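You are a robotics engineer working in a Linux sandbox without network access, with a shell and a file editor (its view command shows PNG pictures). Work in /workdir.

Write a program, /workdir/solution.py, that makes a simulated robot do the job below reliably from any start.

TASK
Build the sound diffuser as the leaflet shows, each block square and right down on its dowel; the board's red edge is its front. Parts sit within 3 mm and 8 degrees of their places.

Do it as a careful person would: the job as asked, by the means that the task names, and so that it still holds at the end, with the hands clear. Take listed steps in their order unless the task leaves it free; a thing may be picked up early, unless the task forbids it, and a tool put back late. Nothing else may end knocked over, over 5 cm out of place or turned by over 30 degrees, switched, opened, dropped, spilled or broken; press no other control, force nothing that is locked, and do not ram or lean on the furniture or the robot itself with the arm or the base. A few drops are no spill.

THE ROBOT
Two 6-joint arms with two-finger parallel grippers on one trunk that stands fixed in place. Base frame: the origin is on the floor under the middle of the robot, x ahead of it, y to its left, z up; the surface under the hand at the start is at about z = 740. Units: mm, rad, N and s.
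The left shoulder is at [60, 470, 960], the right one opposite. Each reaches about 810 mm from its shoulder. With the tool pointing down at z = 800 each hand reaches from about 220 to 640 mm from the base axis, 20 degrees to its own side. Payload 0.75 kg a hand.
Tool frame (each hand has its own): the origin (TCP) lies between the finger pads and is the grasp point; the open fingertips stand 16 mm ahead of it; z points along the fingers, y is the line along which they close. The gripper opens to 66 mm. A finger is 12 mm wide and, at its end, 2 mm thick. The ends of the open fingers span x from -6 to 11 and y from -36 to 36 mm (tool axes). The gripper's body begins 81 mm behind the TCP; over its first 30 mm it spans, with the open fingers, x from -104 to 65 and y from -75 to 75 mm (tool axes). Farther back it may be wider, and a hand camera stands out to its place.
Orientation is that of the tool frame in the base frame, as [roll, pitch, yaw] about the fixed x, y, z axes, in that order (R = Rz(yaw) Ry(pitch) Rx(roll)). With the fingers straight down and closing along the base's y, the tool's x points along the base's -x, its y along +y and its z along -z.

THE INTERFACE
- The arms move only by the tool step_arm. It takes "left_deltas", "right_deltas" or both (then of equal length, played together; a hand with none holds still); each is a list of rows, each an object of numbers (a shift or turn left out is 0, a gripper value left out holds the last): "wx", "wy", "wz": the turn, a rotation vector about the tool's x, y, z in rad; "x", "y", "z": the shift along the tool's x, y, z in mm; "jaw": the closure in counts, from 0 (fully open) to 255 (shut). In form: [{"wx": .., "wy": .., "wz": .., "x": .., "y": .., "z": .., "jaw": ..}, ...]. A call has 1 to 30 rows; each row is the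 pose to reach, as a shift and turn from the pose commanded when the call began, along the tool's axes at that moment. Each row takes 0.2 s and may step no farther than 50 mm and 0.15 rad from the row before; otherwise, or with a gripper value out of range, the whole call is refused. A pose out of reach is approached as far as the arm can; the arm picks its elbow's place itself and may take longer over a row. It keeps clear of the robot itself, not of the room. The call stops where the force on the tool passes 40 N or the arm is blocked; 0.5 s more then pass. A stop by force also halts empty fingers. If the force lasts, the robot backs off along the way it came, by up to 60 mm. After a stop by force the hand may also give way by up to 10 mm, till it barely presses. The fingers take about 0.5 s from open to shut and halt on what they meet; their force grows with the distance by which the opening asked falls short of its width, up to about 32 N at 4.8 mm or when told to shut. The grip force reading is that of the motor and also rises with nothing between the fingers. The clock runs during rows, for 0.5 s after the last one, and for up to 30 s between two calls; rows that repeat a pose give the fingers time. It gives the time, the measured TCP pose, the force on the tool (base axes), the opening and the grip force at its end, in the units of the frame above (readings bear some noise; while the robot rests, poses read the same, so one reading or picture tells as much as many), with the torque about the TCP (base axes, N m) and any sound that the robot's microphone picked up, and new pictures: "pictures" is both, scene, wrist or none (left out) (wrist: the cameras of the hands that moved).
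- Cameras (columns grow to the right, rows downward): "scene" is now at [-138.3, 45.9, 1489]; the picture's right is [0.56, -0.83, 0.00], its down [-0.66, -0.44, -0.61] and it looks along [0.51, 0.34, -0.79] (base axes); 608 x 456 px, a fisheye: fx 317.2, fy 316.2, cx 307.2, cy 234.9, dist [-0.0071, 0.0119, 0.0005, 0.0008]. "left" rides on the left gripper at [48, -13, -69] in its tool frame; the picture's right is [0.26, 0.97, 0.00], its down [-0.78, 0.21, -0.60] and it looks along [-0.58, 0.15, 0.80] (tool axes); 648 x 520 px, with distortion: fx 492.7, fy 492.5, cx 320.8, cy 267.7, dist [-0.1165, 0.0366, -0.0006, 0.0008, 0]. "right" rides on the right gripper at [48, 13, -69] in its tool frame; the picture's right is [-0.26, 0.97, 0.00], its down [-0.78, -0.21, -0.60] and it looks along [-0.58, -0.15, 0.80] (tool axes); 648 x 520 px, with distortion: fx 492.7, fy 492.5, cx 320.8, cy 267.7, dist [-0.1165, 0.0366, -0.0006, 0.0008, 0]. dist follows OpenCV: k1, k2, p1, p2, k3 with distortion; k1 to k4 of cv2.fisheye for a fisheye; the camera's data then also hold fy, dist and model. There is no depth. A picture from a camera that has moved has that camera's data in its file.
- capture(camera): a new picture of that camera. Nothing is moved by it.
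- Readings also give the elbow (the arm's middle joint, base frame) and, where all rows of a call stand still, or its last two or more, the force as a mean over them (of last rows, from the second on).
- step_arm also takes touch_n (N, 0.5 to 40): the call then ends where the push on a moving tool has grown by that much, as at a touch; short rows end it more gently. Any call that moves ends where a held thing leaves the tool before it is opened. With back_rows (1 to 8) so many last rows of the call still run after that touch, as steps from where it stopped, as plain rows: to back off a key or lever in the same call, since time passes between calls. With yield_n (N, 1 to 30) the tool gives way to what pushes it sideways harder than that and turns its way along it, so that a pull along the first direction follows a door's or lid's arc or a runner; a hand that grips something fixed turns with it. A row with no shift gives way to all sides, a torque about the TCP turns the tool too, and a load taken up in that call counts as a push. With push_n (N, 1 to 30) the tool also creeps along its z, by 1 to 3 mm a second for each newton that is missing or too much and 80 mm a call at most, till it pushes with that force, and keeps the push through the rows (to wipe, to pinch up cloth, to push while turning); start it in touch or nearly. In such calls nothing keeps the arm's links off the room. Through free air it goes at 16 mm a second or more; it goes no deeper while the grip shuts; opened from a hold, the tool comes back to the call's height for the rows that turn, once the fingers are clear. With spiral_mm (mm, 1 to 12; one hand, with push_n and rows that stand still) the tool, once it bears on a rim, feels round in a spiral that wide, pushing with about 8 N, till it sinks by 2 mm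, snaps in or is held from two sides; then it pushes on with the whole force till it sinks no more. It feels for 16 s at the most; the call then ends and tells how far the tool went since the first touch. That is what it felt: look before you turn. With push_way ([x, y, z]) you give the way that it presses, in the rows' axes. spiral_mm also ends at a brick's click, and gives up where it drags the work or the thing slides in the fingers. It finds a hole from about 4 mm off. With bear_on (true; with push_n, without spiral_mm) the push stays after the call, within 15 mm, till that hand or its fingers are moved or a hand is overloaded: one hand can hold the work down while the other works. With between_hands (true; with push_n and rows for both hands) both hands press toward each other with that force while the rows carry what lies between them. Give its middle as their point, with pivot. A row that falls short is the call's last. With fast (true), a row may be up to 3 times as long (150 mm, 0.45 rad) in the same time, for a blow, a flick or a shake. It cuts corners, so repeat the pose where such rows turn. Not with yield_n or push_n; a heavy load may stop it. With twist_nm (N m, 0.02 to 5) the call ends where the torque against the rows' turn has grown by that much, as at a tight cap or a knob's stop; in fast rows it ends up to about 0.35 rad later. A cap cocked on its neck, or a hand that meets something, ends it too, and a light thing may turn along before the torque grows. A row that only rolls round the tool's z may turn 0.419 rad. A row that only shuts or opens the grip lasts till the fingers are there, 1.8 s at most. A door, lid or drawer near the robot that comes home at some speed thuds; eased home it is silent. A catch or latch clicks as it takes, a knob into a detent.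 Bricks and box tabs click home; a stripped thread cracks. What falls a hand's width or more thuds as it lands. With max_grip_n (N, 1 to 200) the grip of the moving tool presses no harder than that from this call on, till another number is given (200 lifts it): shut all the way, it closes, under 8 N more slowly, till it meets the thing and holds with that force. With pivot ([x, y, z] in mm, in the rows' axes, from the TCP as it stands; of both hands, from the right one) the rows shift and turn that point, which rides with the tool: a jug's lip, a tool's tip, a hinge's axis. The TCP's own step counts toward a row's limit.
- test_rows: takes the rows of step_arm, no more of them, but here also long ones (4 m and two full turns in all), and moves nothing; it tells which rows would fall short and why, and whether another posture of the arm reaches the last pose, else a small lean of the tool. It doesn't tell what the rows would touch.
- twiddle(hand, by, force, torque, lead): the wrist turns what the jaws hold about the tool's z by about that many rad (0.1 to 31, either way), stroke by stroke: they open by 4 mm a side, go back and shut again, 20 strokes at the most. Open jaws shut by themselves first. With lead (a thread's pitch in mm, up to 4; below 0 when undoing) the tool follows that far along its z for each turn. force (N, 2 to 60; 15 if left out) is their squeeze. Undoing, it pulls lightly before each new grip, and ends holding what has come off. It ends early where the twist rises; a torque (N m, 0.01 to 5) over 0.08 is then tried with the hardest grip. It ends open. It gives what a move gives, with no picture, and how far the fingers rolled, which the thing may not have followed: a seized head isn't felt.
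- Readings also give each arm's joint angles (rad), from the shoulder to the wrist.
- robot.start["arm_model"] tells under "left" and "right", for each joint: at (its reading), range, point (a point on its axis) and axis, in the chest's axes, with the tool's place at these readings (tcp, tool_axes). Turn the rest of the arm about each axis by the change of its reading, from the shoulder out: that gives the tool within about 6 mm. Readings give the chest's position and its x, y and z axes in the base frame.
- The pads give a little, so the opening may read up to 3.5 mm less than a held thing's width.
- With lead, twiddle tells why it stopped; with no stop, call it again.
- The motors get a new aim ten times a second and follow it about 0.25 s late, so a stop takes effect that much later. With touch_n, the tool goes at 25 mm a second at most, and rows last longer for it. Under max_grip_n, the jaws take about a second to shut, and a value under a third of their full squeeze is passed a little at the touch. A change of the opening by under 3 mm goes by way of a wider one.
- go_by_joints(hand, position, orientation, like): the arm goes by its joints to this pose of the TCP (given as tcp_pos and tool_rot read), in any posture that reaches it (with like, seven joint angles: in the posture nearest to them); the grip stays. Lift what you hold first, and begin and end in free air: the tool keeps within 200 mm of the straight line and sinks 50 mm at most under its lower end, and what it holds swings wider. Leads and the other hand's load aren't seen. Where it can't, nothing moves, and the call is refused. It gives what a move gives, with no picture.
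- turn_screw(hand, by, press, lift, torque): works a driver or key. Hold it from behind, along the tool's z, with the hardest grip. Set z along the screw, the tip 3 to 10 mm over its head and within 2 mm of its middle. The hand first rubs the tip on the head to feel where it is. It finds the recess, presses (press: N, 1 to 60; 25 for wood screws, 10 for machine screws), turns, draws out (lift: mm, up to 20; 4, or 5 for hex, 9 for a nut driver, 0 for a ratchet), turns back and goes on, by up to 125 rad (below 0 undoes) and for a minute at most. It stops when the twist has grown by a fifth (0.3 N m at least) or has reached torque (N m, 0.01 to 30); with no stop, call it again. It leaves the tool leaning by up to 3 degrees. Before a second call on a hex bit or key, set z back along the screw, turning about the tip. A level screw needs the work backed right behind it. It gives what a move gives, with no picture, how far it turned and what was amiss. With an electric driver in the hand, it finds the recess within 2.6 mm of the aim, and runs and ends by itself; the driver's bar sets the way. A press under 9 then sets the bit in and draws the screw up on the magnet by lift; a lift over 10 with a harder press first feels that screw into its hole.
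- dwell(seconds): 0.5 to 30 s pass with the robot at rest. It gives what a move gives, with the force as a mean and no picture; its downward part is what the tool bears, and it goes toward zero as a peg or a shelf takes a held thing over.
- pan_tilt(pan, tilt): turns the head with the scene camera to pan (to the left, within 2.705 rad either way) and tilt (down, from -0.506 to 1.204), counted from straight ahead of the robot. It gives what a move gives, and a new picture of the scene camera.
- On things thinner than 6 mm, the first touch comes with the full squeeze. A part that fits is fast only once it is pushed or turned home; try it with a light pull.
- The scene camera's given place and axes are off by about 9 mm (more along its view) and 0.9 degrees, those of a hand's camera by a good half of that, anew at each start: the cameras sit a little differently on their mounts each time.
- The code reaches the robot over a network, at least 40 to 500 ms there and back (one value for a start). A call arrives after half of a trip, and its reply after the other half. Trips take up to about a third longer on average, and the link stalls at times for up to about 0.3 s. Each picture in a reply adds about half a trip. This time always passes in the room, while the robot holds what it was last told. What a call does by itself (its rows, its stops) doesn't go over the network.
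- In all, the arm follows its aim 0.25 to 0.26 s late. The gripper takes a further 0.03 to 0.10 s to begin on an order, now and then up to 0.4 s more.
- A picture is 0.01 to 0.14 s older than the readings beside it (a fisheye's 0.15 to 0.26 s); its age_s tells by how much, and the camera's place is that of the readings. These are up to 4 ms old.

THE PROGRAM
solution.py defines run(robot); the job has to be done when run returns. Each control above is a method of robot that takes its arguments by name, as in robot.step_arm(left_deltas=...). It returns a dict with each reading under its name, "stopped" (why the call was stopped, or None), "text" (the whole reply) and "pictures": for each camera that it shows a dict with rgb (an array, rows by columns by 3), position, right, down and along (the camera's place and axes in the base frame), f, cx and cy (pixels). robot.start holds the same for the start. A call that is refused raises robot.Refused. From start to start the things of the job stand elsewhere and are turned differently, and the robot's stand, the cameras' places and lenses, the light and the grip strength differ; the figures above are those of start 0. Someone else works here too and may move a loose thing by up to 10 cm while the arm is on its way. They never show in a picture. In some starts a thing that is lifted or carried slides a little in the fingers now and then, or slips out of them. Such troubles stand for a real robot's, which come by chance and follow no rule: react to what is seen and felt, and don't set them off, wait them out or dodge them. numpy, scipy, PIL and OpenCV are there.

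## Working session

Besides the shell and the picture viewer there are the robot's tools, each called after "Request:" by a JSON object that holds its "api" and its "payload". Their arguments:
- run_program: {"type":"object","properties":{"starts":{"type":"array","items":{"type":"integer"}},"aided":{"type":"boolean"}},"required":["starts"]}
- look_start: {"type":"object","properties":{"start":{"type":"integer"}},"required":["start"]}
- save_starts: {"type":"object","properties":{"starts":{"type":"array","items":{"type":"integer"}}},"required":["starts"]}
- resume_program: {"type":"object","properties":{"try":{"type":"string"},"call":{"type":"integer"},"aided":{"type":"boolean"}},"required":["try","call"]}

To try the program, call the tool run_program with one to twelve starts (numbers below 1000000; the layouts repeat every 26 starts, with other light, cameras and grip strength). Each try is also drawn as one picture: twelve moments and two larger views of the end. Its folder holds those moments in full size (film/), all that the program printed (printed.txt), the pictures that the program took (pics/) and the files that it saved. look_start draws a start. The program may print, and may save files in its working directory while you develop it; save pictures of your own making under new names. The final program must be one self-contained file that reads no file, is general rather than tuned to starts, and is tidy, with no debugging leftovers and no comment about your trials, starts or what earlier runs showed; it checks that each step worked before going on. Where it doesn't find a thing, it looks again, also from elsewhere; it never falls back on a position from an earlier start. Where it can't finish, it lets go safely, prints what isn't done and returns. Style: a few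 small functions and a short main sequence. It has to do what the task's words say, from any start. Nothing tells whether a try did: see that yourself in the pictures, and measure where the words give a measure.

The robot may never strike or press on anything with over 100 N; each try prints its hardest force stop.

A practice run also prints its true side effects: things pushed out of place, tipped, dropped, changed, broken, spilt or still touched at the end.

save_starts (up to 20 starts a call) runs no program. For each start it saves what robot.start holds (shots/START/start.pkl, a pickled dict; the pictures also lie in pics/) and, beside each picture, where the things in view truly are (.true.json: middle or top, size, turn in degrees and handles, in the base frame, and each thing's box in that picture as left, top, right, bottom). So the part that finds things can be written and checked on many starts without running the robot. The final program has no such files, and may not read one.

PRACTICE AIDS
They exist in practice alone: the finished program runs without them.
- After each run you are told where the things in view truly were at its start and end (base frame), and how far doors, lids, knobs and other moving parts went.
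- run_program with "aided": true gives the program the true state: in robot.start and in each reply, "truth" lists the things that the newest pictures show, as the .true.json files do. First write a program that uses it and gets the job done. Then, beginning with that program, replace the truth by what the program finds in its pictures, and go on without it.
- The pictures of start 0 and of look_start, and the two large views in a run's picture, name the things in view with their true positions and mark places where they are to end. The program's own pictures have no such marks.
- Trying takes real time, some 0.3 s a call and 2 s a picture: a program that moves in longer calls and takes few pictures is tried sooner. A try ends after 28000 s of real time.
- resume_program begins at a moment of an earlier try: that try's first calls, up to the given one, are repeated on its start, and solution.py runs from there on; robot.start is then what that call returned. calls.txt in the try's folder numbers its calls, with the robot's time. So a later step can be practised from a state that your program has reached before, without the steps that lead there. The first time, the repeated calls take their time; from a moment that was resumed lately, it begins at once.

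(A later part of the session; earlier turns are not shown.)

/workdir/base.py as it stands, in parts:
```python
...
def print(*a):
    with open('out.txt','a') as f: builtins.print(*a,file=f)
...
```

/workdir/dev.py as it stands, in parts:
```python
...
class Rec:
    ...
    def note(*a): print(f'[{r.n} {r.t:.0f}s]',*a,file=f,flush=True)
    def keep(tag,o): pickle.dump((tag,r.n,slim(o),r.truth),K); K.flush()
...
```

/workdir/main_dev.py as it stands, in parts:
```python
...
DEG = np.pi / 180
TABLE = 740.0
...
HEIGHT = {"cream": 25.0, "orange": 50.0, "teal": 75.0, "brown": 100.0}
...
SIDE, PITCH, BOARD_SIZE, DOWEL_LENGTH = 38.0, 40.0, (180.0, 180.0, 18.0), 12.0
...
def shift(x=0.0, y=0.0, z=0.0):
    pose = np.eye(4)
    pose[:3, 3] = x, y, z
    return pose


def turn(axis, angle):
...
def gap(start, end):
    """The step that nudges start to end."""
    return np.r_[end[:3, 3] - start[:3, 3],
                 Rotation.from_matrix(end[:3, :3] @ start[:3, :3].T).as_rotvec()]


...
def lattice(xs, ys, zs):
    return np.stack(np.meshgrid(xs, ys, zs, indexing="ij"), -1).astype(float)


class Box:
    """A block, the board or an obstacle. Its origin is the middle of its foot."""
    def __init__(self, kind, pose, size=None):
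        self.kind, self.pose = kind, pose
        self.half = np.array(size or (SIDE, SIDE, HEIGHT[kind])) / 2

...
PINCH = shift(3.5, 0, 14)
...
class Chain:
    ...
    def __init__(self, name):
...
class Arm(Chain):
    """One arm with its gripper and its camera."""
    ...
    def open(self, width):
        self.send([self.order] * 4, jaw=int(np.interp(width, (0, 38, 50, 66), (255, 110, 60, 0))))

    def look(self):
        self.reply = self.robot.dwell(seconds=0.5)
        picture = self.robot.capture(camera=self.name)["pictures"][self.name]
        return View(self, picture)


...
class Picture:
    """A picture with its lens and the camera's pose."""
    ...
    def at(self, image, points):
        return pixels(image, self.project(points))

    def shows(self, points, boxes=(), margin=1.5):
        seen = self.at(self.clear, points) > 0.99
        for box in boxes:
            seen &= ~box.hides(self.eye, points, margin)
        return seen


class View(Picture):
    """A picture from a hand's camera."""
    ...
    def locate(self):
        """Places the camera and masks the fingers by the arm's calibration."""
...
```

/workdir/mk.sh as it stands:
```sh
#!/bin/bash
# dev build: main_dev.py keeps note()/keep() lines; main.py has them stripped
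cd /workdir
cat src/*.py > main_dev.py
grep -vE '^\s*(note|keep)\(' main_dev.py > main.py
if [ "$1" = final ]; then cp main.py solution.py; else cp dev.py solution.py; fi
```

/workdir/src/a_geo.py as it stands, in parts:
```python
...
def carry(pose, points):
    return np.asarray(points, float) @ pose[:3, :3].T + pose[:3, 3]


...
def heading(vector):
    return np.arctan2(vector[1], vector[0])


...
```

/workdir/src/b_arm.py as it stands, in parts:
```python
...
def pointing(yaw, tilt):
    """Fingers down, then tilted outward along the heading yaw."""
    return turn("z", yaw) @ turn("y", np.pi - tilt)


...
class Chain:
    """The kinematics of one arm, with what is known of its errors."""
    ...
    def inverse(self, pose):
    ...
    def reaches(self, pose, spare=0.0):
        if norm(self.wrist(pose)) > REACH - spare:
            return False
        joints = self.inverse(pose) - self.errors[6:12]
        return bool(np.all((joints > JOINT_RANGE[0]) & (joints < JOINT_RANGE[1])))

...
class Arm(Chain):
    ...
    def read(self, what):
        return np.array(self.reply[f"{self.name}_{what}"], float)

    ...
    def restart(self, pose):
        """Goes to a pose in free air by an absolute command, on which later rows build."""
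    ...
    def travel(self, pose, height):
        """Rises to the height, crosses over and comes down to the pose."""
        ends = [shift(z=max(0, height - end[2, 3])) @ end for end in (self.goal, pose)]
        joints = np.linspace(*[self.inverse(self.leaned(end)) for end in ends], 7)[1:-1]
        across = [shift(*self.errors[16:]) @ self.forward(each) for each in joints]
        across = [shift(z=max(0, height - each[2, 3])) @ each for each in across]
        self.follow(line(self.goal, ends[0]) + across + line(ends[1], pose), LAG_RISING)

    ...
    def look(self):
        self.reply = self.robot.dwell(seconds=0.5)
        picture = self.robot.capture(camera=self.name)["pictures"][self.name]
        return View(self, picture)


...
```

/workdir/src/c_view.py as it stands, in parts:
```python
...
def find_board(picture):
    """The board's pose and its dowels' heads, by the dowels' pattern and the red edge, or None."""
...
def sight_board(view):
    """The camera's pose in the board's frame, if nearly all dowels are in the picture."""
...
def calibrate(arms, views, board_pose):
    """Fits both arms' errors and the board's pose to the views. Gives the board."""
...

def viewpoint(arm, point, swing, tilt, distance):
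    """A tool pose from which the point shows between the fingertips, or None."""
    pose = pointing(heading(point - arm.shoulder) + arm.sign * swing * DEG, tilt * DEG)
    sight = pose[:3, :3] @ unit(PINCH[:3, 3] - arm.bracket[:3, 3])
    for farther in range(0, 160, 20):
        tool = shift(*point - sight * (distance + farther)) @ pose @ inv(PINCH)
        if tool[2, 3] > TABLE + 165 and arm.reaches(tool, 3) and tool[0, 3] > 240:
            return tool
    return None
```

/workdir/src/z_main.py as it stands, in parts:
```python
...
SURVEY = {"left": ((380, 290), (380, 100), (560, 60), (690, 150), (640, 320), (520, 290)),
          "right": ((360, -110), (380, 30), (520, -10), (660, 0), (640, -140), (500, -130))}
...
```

View /workdir/v/m.png

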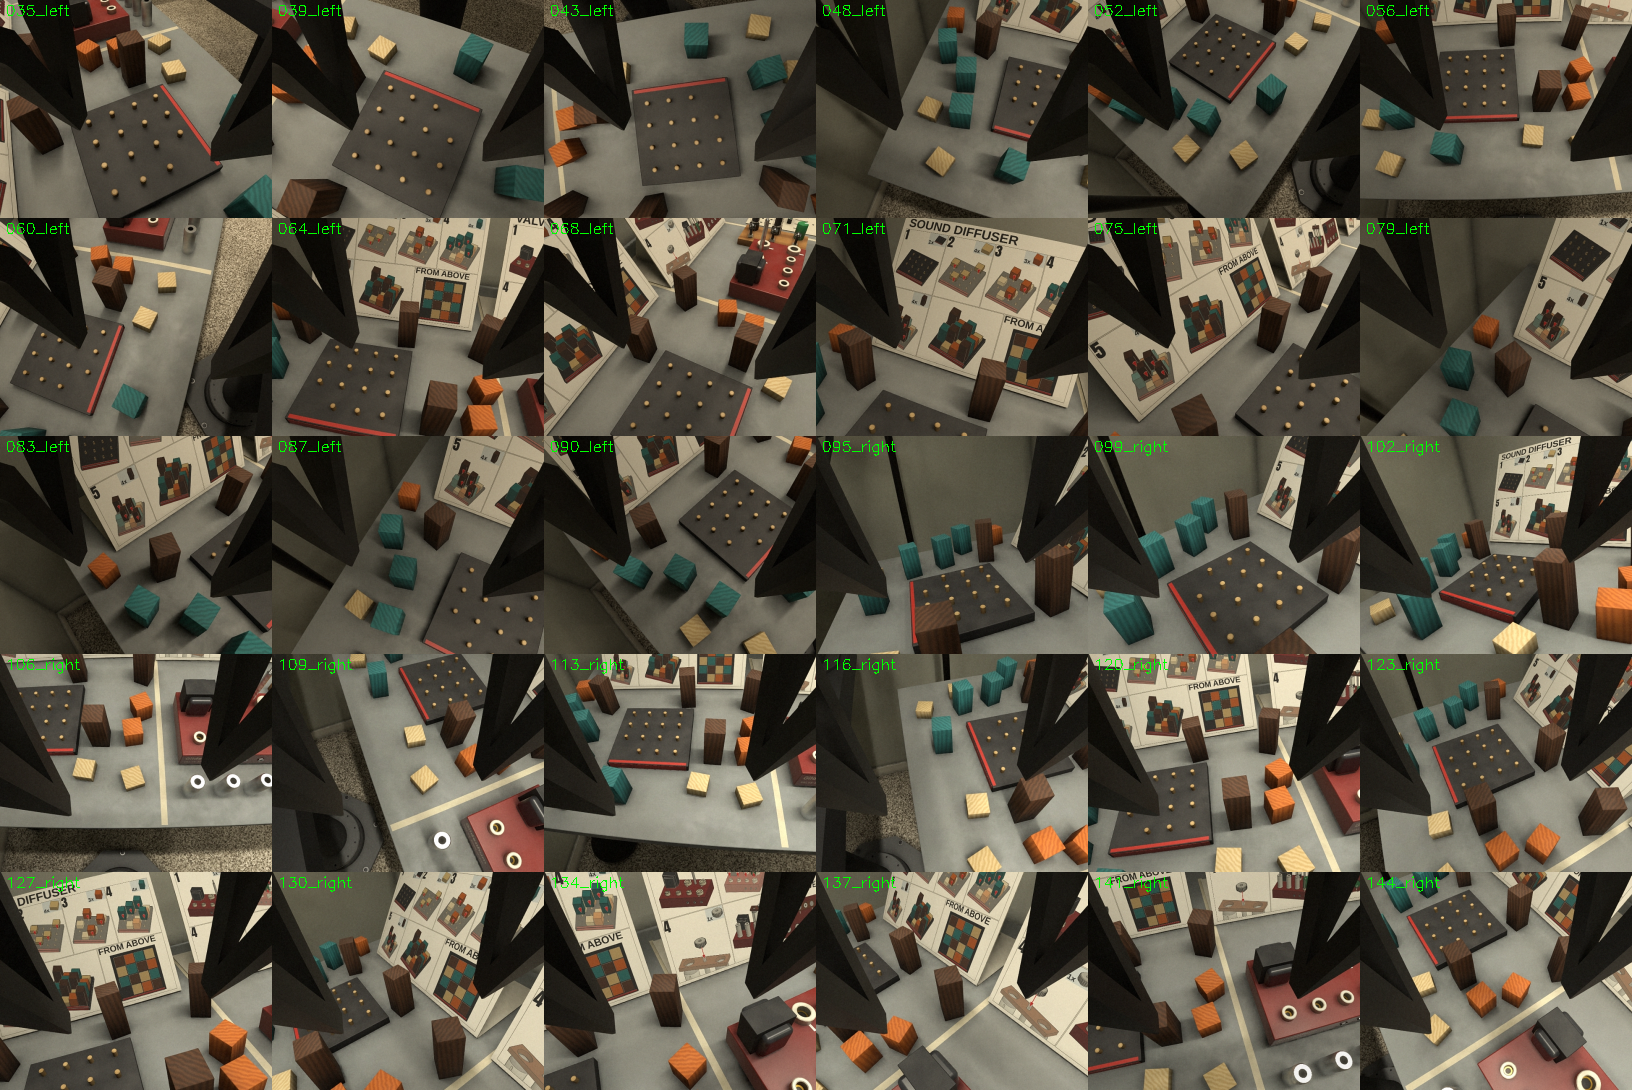

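View /workdir/v/lay.png

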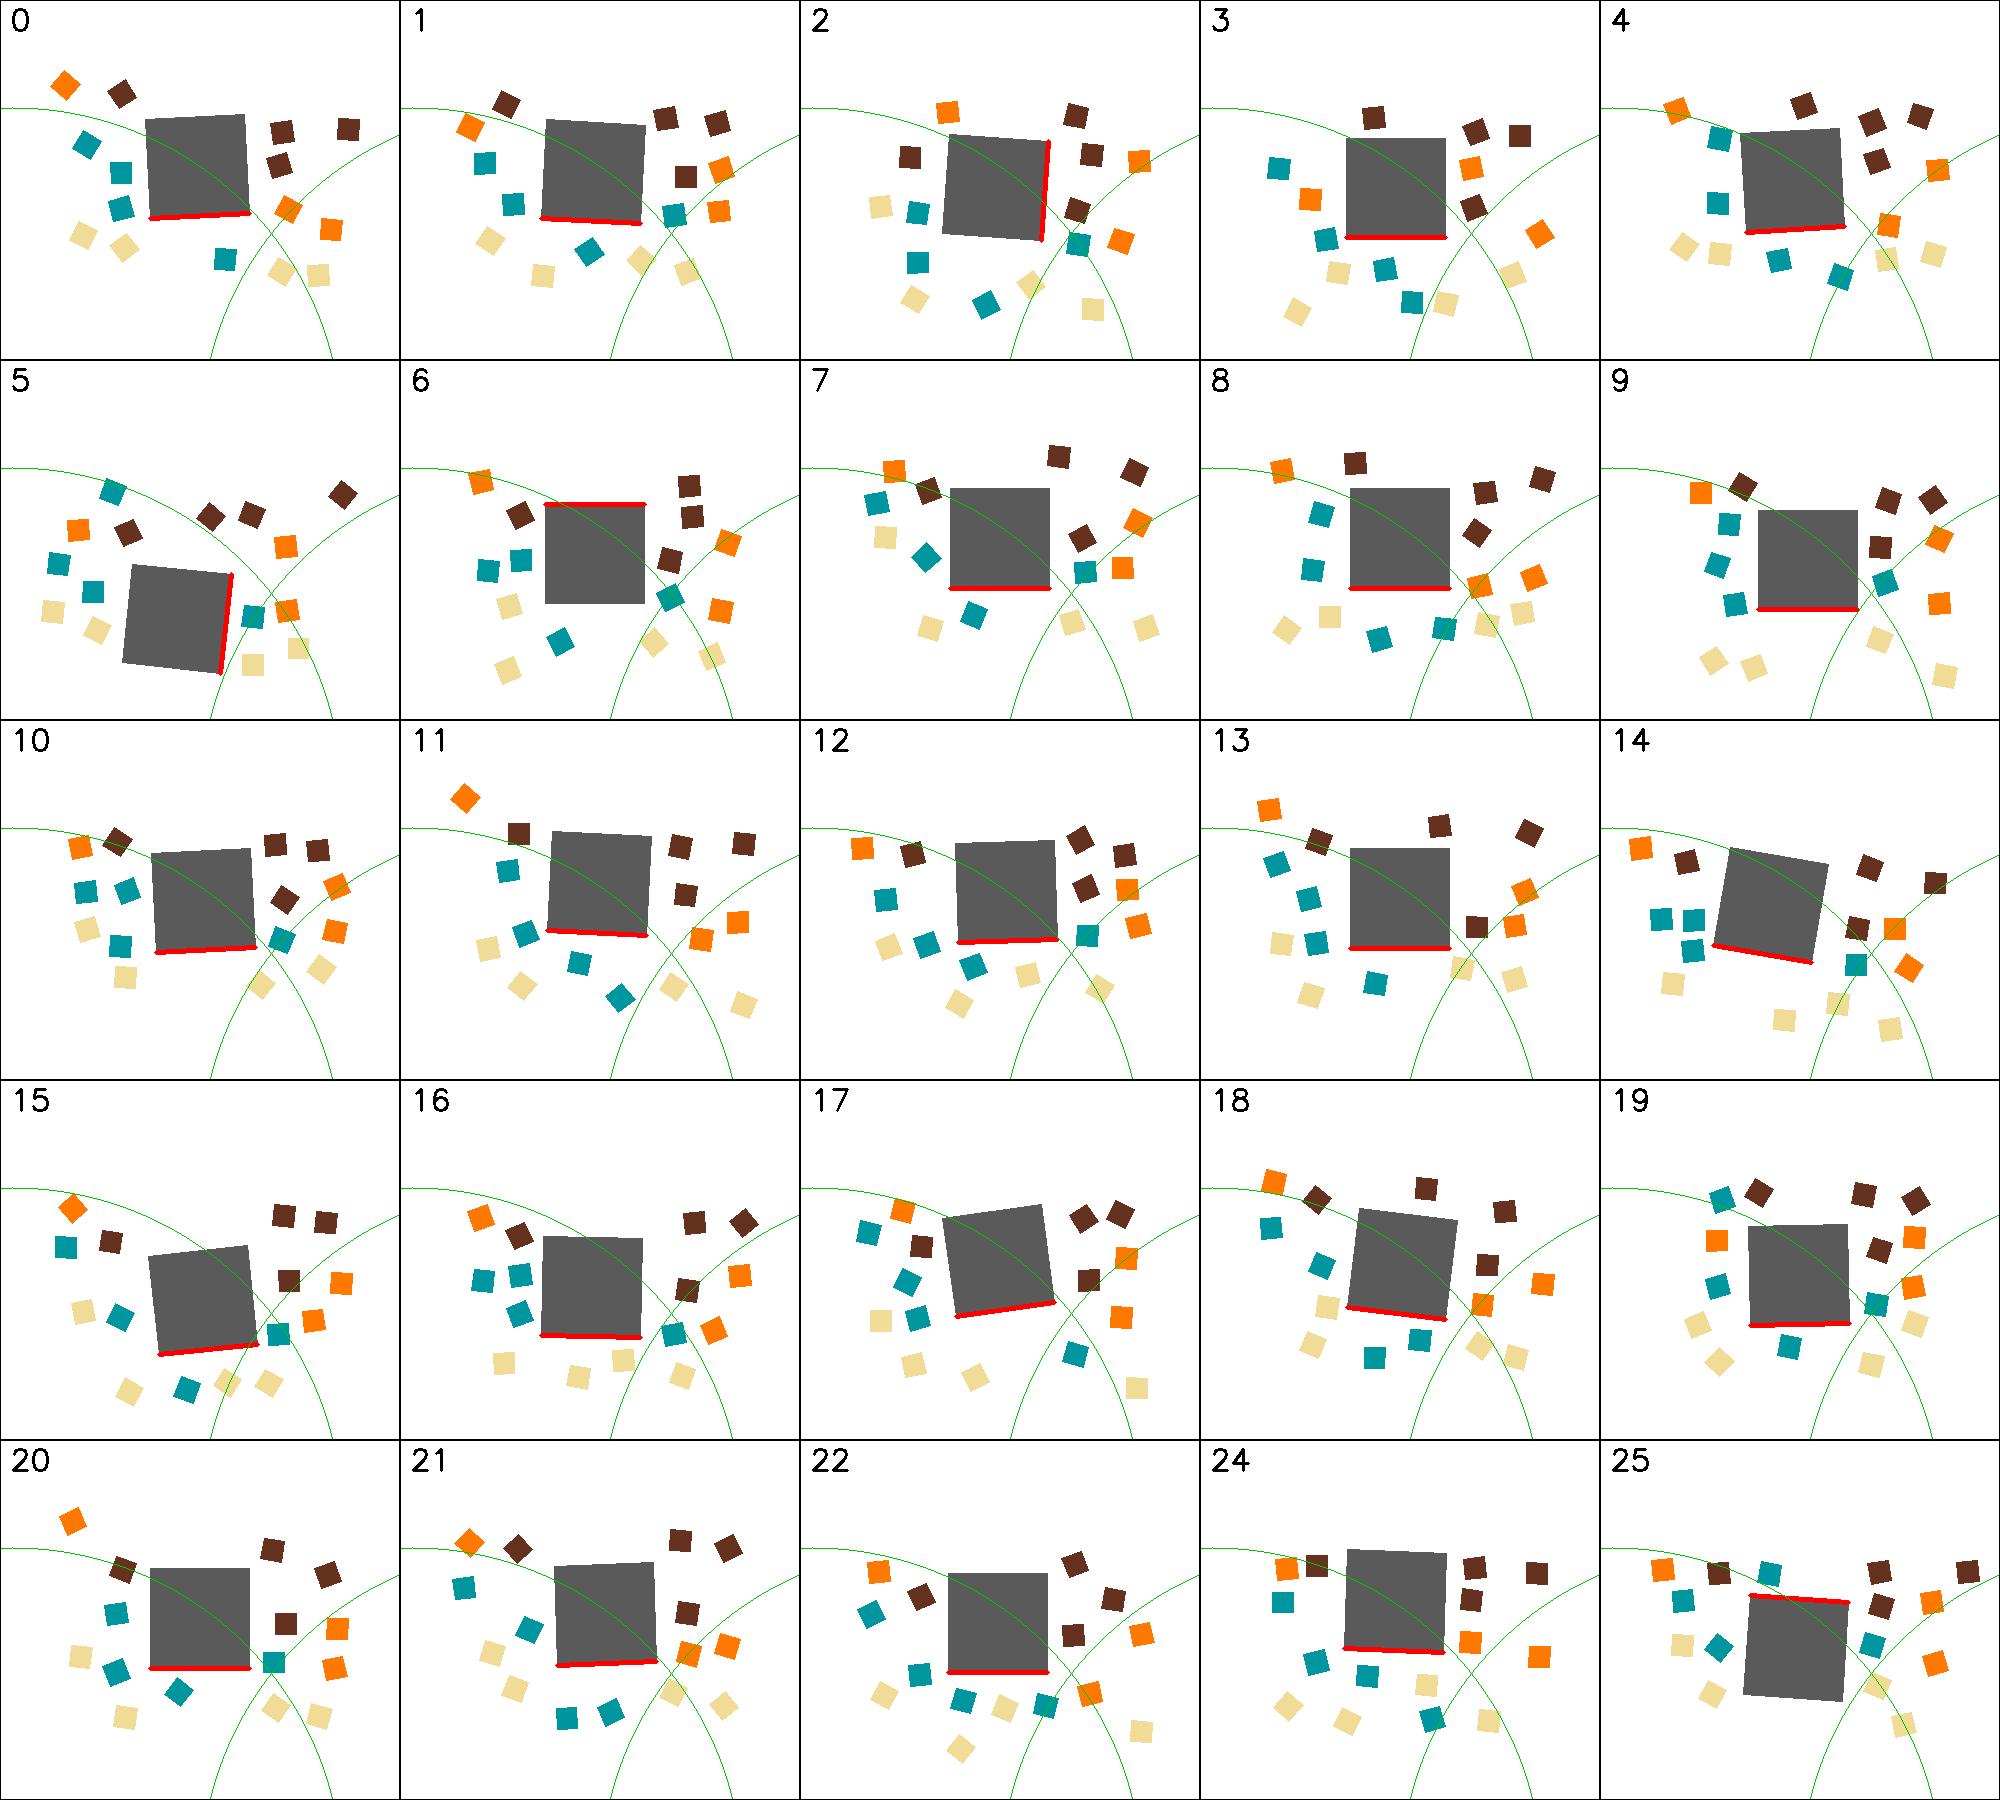

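```bash
cd /workdir && cat > ld.py <<'EOF'
import sys,pickle,glob,json,cv2,numpy as np
sys.path.insert(0,'/workdir')
import main_dev as M
from main_dev import *
np.set_printoptions(suppress=True,linewidth=220,precision=2)
M.note=lambda *a: None
M.keep=lambda *a: None
def fat(o):
    if isinstance(o,dict) and o.get('view'):
        v=M.View.__new__(M.View); pic=dict(o['lens']); pic['rgb']=cv2.imdecode(o['png'],1)
        M.Picture.__init__(v,pic); v.arm,v.readings,v.width,v.sight=o['arm'],o['readings'],o['width'],o['sight']; v.frame=v.clear; v.locate(); v.kept=o['pose']; return v
    if isinstance(o,list): return [fat(x) for x in o]
    return o
def load(run,tags=None):
    f=open(glob.glob(f'/workdir/runs/{run}/keep.pkl')[-1],'rb')
    while 1:
        try: tag,n,o,t=pickle.load(f)
        except Exception: return
        if tags is None or tag in tags: yield tag,n,fat(o),t
KIND={'short cream block':'cream','orange block':'orange','teal block':'teal','tall brown block':'brown'}
def tbox(t):
    p=shift(t['centre'][0],t['centre'][1],t['foot_top_z'][0])@turn('z',t['yaw']*DEG)
    return Box(KIND[t['name']],p) if t['name'] in KIND else Box('board',p,BOARD_SIZE) if 'board' in t['name'] else Box(t['name'],p,tuple(t['size']))
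def layout(s):
    T={}
    for c in ['scene','left','right']:
        for t in json.load(open(f'/workdir/shots/{s%26}/pics/000_{c}.true.json'))['things']: T[(t['name'],tuple(t['centre']))]=t
    B=[tbox(t) for t in T.values()]
    return [b for b in B if b.kind=='board'][0],[b for b in B if b.kind in HEIGHT]
def save(name,rgb): cv2.imwrite(f'/workdir/v/{name}.png',np.clip(rgb,0,255).astype(np.uint8)[...,::-1] if rgb.ndim==3 else np.clip(rgb,0,255).astype(np.uint8))
def tile(ims,cols):
    ims=list(ims)
    while len(ims)%cols: ims.append(ims[0]*0)
    return np.vstack([np.hstack(ims[i:i+cols]) for i in range(0,len(ims),cols)])
EOF
cat > t1.py <<'EOF'
from ld import *
tag,n,(arms,views,board),tr=next(load('007*'))
g=lattice(np.arange(950,150,-1.),np.arange(550,-450,-1.),[740])[:,:,0]
S=np.array([np.where(v.shows(g)[...,None],v.at(v.rgb,g),np.nan).astype(np.float16) for v in views[11:]])
im=np.vstack([np.nan_to_num(np.nanmedian(S[:,i:i+100].astype(np.float32),0)) for i in range(0,800,100)])*1.3
im=np.ascontiguousarray(im)
for x in range(200,950,100): im[950-x,::4]=(0,255,0); cv2.putText(im,str(x),(0,950-x),0,.5,(0,255,0))
for y in range(-400,550,100): im[::4,550-y]=(0,255,0); cv2.putText(im,str(y),(550-y,15),0,.5,(0,255,0))
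save('m',im)
EOF
python3 t1.py 2>&1 | tail -3
python3 - <<'EOF'
import sys; sys.path.insert(0,'/workdir')
from ld import *
ims=[]
for s in range(0,26):
    if s==23: continue
    st=pickle.load(open(f'/workdir/shots/{s}/start.pkl','rb'))
    p=Picture(st['pictures']['scene'])
    g=lattice(np.arange(950,150,-3.),np.arange(550,-450,-3.),[740])[:,:,0]
    im=np.ascontiguousarray(p.at(p.rgb,g))
    for x in range(200,950,100): im[(950-x)//3,::4]=(0,255,0)
    for y in range(-400,550,100): im[::4,(550-y)//3]=(0,255,0)
    cv2.putText(im,str(s),(5,20),0,.7,(255,255,0),2)
    ims.append(im)
save('m2',tile(ims,5))
EOF
```

```text
/workdir/t1.py:5: RuntimeWarning: All-NaN slice encountered
  im=np.vstack([np.nan_to_num(np.nanmedian(S[:,i:i+100].astype(np.float32),0)) for i in range(0,800,100)])*1.3
```

View /workdir/v/m.png

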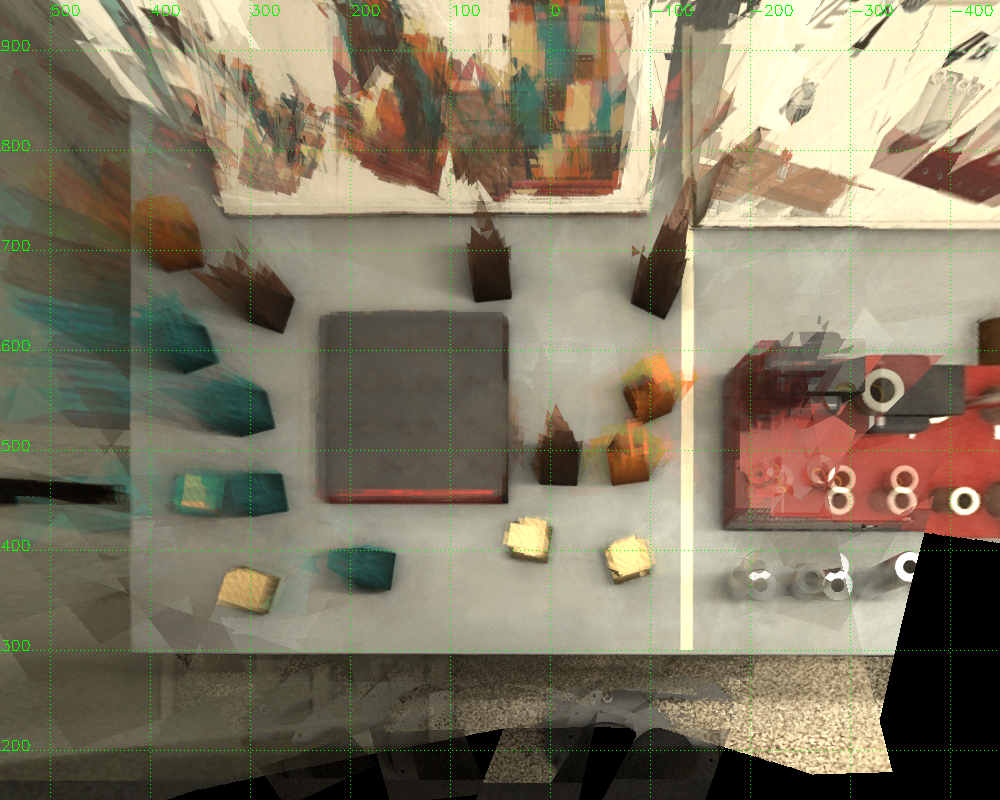

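View /workdir/v/m2.png

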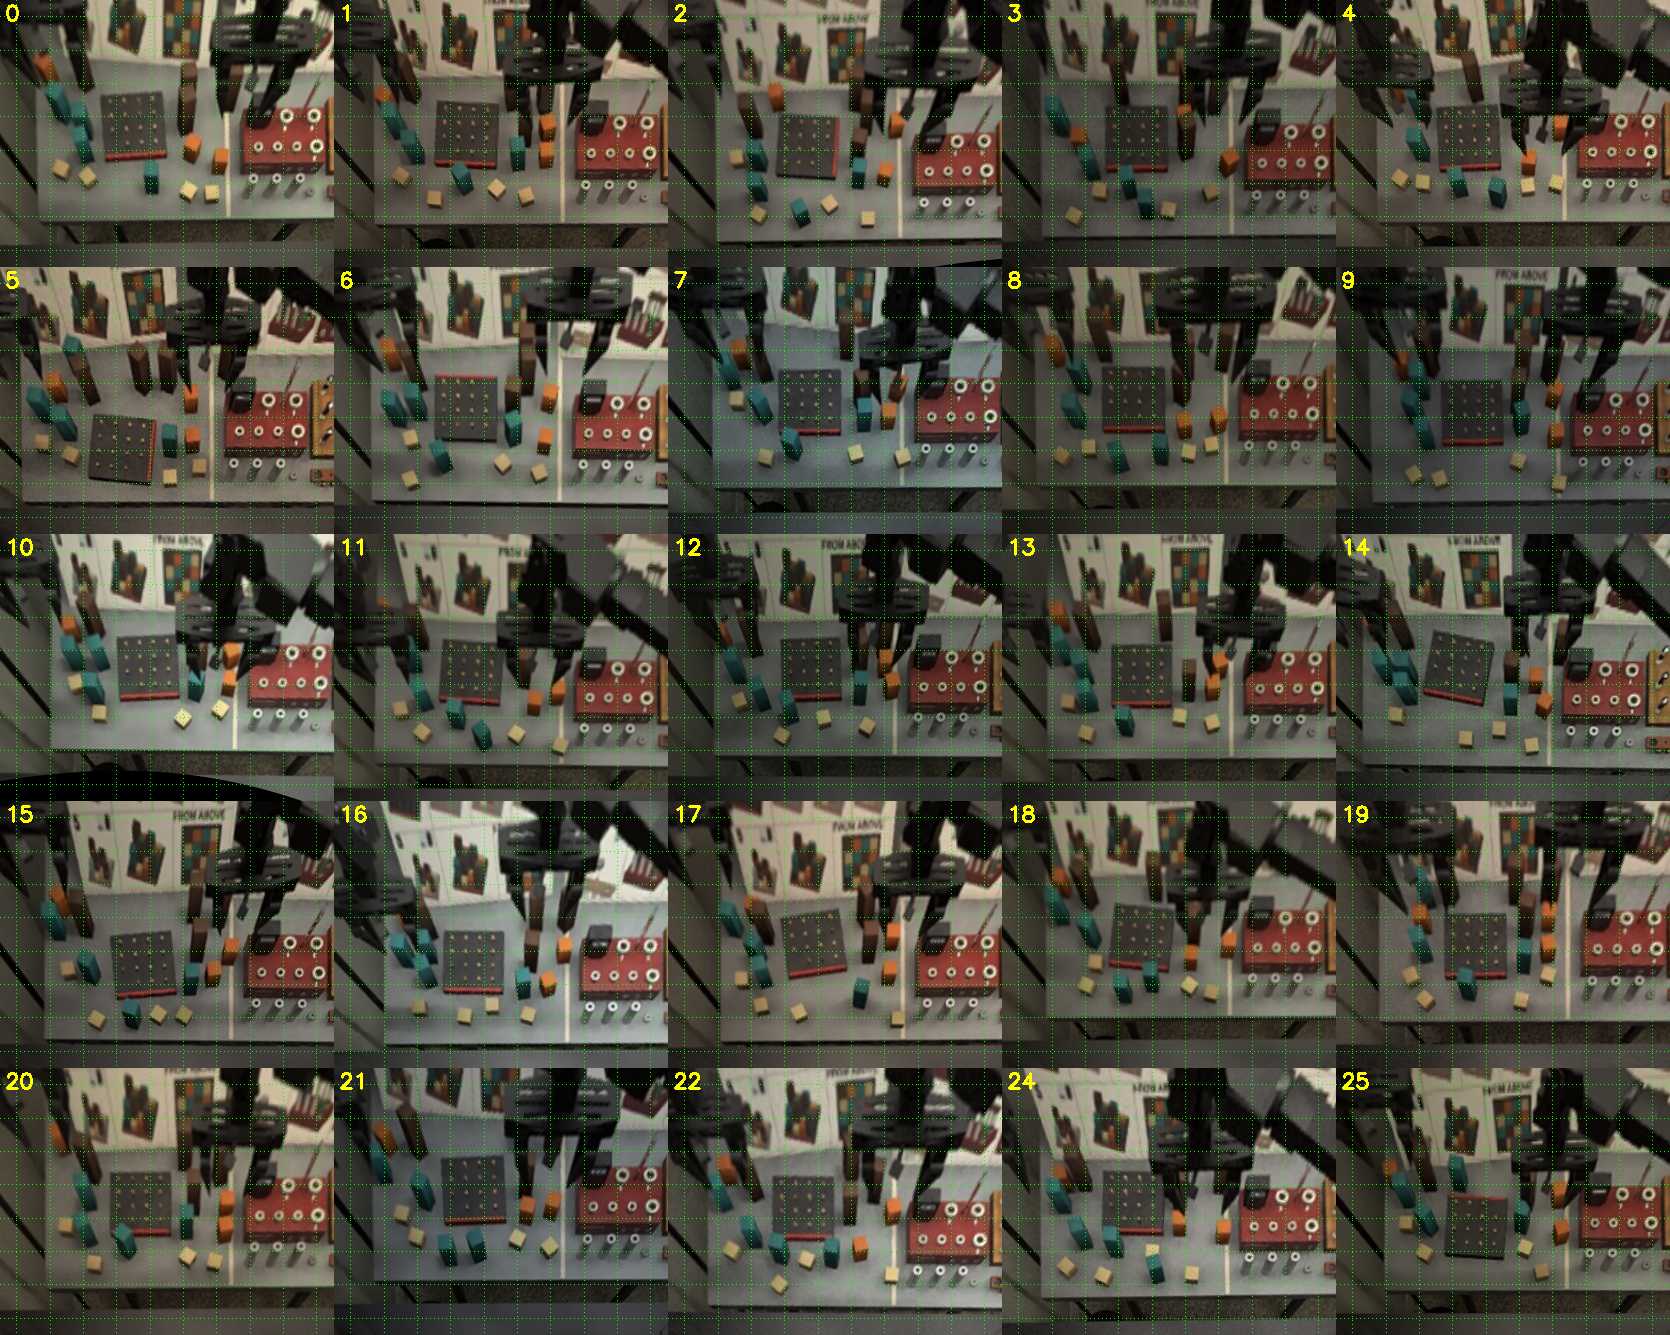

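```bash
cd /workdir
python3 - <<'EOF'
import re
s=open('/workdir/src/c_view.py').read()
i=s.index('def viewpoint(')
s=s[:i]+'''def viewpoints(arm, point, rolls, distances, swings=(0,)):
    """Tool poses from which the point shows between the fingertips, the steepest first."""
    slant = np.arctan2(*(arm.bracket - PINCH)[[0, 2], 3] * [1, -1])
    for lean, swing, roll, distance in itertools.product(range(0, 50, 7), swings, rolls, distances):
        sight = pointing(heading(point - arm.shoulder) + swing * DEG, lean * DEG)
        pose = (shift(*point) @ sight @ shift(z=-distance) @ turn("z", -arm.sign * roll * DEG)
                @ turn("x", -arm.sign * 8 * DEG) @ turn("y", slant) @ inv(PINCH))
        if pose[2, 3] > TABLE + 165 and 240 < pose[0, 3] < 610 and arm.reaches(pose, 3):
            if abs(arm.inverse(pose)[3]) < 1.2:
                yield pose


def varied(arm, poses, count):
    """So many of the poses, with postures as unlike as can be."""
    joints = np.array([arm.inverse(pose) for pose in poses]) * [3, 3, 2, 1, 1.5, 1]
    chosen = [0]
    while len(chosen) < min(count, len(poses)):
        chosen.append(norm(joints[:, None] - joints[chosen], axis=2).min(1).argmax())
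    return [poses[k] for k in sorted(chosen, key=lambda k: joints[k, 5])]


'''
open('/workdir/src/c_view.py','w').write(s)
open('/workdir/src/z_main.py','w').write('''SURVEY = {"left": ((360, 310), (360, 130), (540, 40), (660, 150), (650, 340), (510, 320)),
          "right": ((340, -90), (370, 30), (510, -10), (640, 0), (630, -110), (490, -100))}


def run(robot):
    arms = [Arm(robot, "left"), Arm(robot, "right")]
    for arm in arms:
        arm.restart(arm.rest)
    scene = Picture(robot.pan_tilt(pan=0.15, tilt=0.85)["pictures"]["scene"])
    found = find_board(scene)
    keep("scene", scene)
    note("scene", found[0][:3, 3], heading(found[0][:, 0]) / DEG, found[2].sum())
    middle = carry(found[0], (0, 0, 25))
    views = []
    for arm in arms:
        poses = varied(arm, list(viewpoints(arm, middle, range(-120, 121, 30), (170, 220, 280), (-60, -30, 0, 30, 60))), 9)
        for x, y in SURVEY[arm.name]:
            for roll in (-35, 35):
                poses += itertools.islice(viewpoints(arm, np.array([x, y, TABLE + 40]), [roll], [260]), 1)
        for pose in poses:
            arm.travel(pose, TABLE + 170)
            views.append(arm.look())
            views[-1].sight = sight_board(views[-1])
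            note(arm.name, np.round(pose[:3, 3]), arm.inverse(pose), np.round(gap(pose, arm.pose)[:3]), views[-1].sight is not None)
        arm.travel(arm.rest, TABLE + 170)
    board = calibrate(arms, views, found[0])
    keep("survey", (arms, views, board))
''')
EOF
./mk.sh; cat > t1.py <<'EOF'
from ld import *
for mid in [(530,130),(562,116),(384,183),(560,180)]:
  for n in ('left','right'):
    arm=Chain(n); middle=np.array([*mid,765.])
    P=list(viewpoints(arm, middle, range(-120, 121, 30), (170, 220, 280), (-60, -30, 0, 30, 60)))
    print(mid,n,len(P))
    if mid==(530,130):
        poses=varied(arm,P,9)
        for x, y in SURVEY[arm.name]:
            for roll in (-35, 35):
                poses += itertools.islice(viewpoints(arm, np.array([x, y, TABLE + 40]), [roll], [260]), 1)
        for p in poses: print(np.round(p[:3,3]),p[:3,2],arm.inverse(p))
EOF
python3 t1.py
```

```text
(530, 130) left 571
[ 452.  281. 1001.] [ 0.68 -0.36 -0.64] [ 0.43 -0.15  2.19  0.22  0.23 -2.89]
[ 373.   70. 1002.] [ 0.74 -0.18 -0.65] [ 1.15  0.2   1.74 -0.95  0.83 -2.8 ]
[548. 343. 963.] [ 0.09 -0.36 -0.93] [ 0.12  0.43  1.34  0.38  1.25 -2.16]
[522. 125. 946.] [ 0.38  0.3  -0.87] [ 0.81  0.82  0.75 -0.51  1.53 -1.93]
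[309. 144. 953.] [ 0.79  0.39 -0.48] [ 1.35  0.38  1.79 -1.03  1.47 -0.26]
[560. 351. 951.] [-0.43 -0.84 -0.32] [-0.09  1.07  0.63  1.13  2.05  0.35]
[ 479.  263. 1019.] [-0.02 -0.79 -0.61] [0.12 0.28 1.6  0.95 1.32 0.65]
[ 443.   92. 1040.] [-0.06 -0.16 -0.98] [0.72 0.68 0.61 0.17 1.79 1.12]
[315. 161. 958.] [ 0.52 -0.52 -0.67] [ 0.94 -0.17  2.36 -0.73  0.17  2.3 ]
[ 369.  313. 1051.] [-0.45 -0.18 -0.87] [0.3  0.2  1.43 0.33 1.91 0.43]
[ 366.  302. 1051.] [-0.32  0.36 -0.87] [ 0.58  0.28  1.31 -0.15  2.04 -0.59]
[ 348.  154. 1049.] [-0.41 -0.09 -0.91] [0.68 0.42 1.09 0.36 1.9  0.45]
[ 341.  145. 1050.] [-0.1   0.37 -0.92] [ 0.92  0.53  0.89 -0.16  2.09 -0.61]
[ 455.  126. 1022.] [-0.15 -0.36 -0.92] [0.57 0.53 0.98 0.4  1.56 0.33]
[ 448.  116. 1023.] [ 0.12  0.12 -0.99] [ 0.8   0.66  0.71 -0.17  1.77 -0.57]
[ 557.  213. 1022.] [-0.06 -0.39 -0.92] [0.34 0.73 0.62 0.4  1.69 0.4 ]
[ 527.  216. 1007.] [ 0.19  0.09 -0.98] [ 0.57  0.55  0.96 -0.18  1.51 -0.52]
[ 563.  366. 1035.] [-0.06 -0.37 -0.93] [0.06 0.61 0.8  0.38 1.76 0.42]
[ 533.  361. 1023.] [ 0.04  0.16 -0.99] [ 0.3   0.45  1.06 -0.17  1.63 -0.53]
[ 488.  335. 1049.] [-0.31 -0.29 -0.91] [0.16 0.51 0.94 0.37 1.96 0.48]
[ 455.  334. 1045.] [-0.17  0.23 -0.96] [ 0.4   0.37  1.13 -0.16  1.88 -0.57]
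(530, 130) right 143
[578. -16. 937.] [ 0.25  0.63 -0.73] [ 0.61  0.9   0.73  0.49  0.91 -2.94]
[311. 151. 955.] [ 0.8   0.36 -0.48] [ 1.41  0.84  0.95 -1.11  0.95 -2.93]
[490. -85. 957.] [ 0.55  0.51 -0.67] [ 0.72  0.35  1.68  0.06  0.28 -2.14]
[502. -81. 963.] [-0.07  0.37 -0.93] [ 0.61  0.79  0.71  0.35  1.49 -0.92]
[416.  -0. 917.] [ 0.73  0.17 -0.67] [ 1.12  0.57  1.44 -0.97  0.79 -0.57]
[324.  57. 957.] [ 0.71 -0.22 -0.67] [ 1.36  1.    0.51 -0.84  1.68 -0.48]
[ 430.  -10. 1000.] [ 0.21  0.83 -0.52] [0.73 0.37 1.6  1.16 0.55 0.92]
[ 383.   64. 1007.] [ 0.07  0.4  -0.91] [0.97 0.8  0.56 0.16 1.4  0.98]
[468.  97. 931.] [ 0.46  0.56 -0.69] [ 0.96  0.81  0.94 -0.1   0.59  2.63]
[ 330. -115. 1049.] [-0.42  0.05 -0.91] [0.77 0.5  0.95 0.36 1.95 0.48]
[ 303. -133. 1045.] [-0.   -0.29 -0.96] [ 1.02  0.37  1.15 -0.16  1.87 -0.57]
[ 328.  -50. 1035.] [-0.3   0.21 -0.93] [0.85 0.52 0.94 0.38 1.71 0.39]
[ 320.  -43. 1036.] [ 0.08 -0.18 -0.98] [ 1.09  0.66  0.66 -0.17  1.94 -0.59]
[ 430. -101. 1022.] [-0.17  0.35 -0.92] [0.63 0.53 0.98 0.4  1.55 0.33]
[ 423.  -92. 1023.] [ 0.13 -0.11 -0.99] [ 0.87  0.65  0.72 -0.17  1.77 -0.56]
[ 528.  -99. 1006.] [-0.04  0.44 -0.9 ] [0.53 0.83 0.52 0.41 1.59 0.36]
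[ 502. -107.  987.] [ 0.3   0.02 -0.95] [ 0.75  0.63  0.91 -0.19  1.37 -0.49]
[ 531. -180. 1022.] [-0.09  0.38 -0.92] [0.41 0.69 0.7  0.4  1.66 0.38]
[ 503. -185. 1007.] [ 0.2  -0.07 -0.98] [ 0.64  0.52  1.   -0.18  1.5  -0.51]
[ 450. -143. 1044.] [-0.31  0.22 -0.92] [0.56 0.74 0.53 0.4  2.   0.52]
[ 420. -155. 1036.] [ 0.03 -0.2  -0.98] [ 0.79  0.54  0.88 -0.17  1.84 -0.57]
(562, 116) left 486
(562, 116) right 120
(384, 183) left 816
(384, 183) right 183
(560, 180) left 578
(560, 180) right 58
```

```bash
cd /workdir && python3 - <<'EOF'
s=open('/workdir/src/c_view.py').read()
s=s.replace("if abs(arm.inverse(pose)[3]) < 1.2:","if pose[2, 2] < -0.65 and np.all(abs(arm.inverse(pose)[[3, 5]]) < [1.0, 2.4]):")
open('/workdir/src/c_view.py','w').write(s)
EOF
./mk.sh; python3 t1.py | grep '^('
```

```text
(530, 130) left 451
(530, 130) right 83
(562, 116) left 369
(562, 116) right 68
(384, 183) left 700
(384, 183) right 110
(560, 180) left 458
(560, 180) right 30
```

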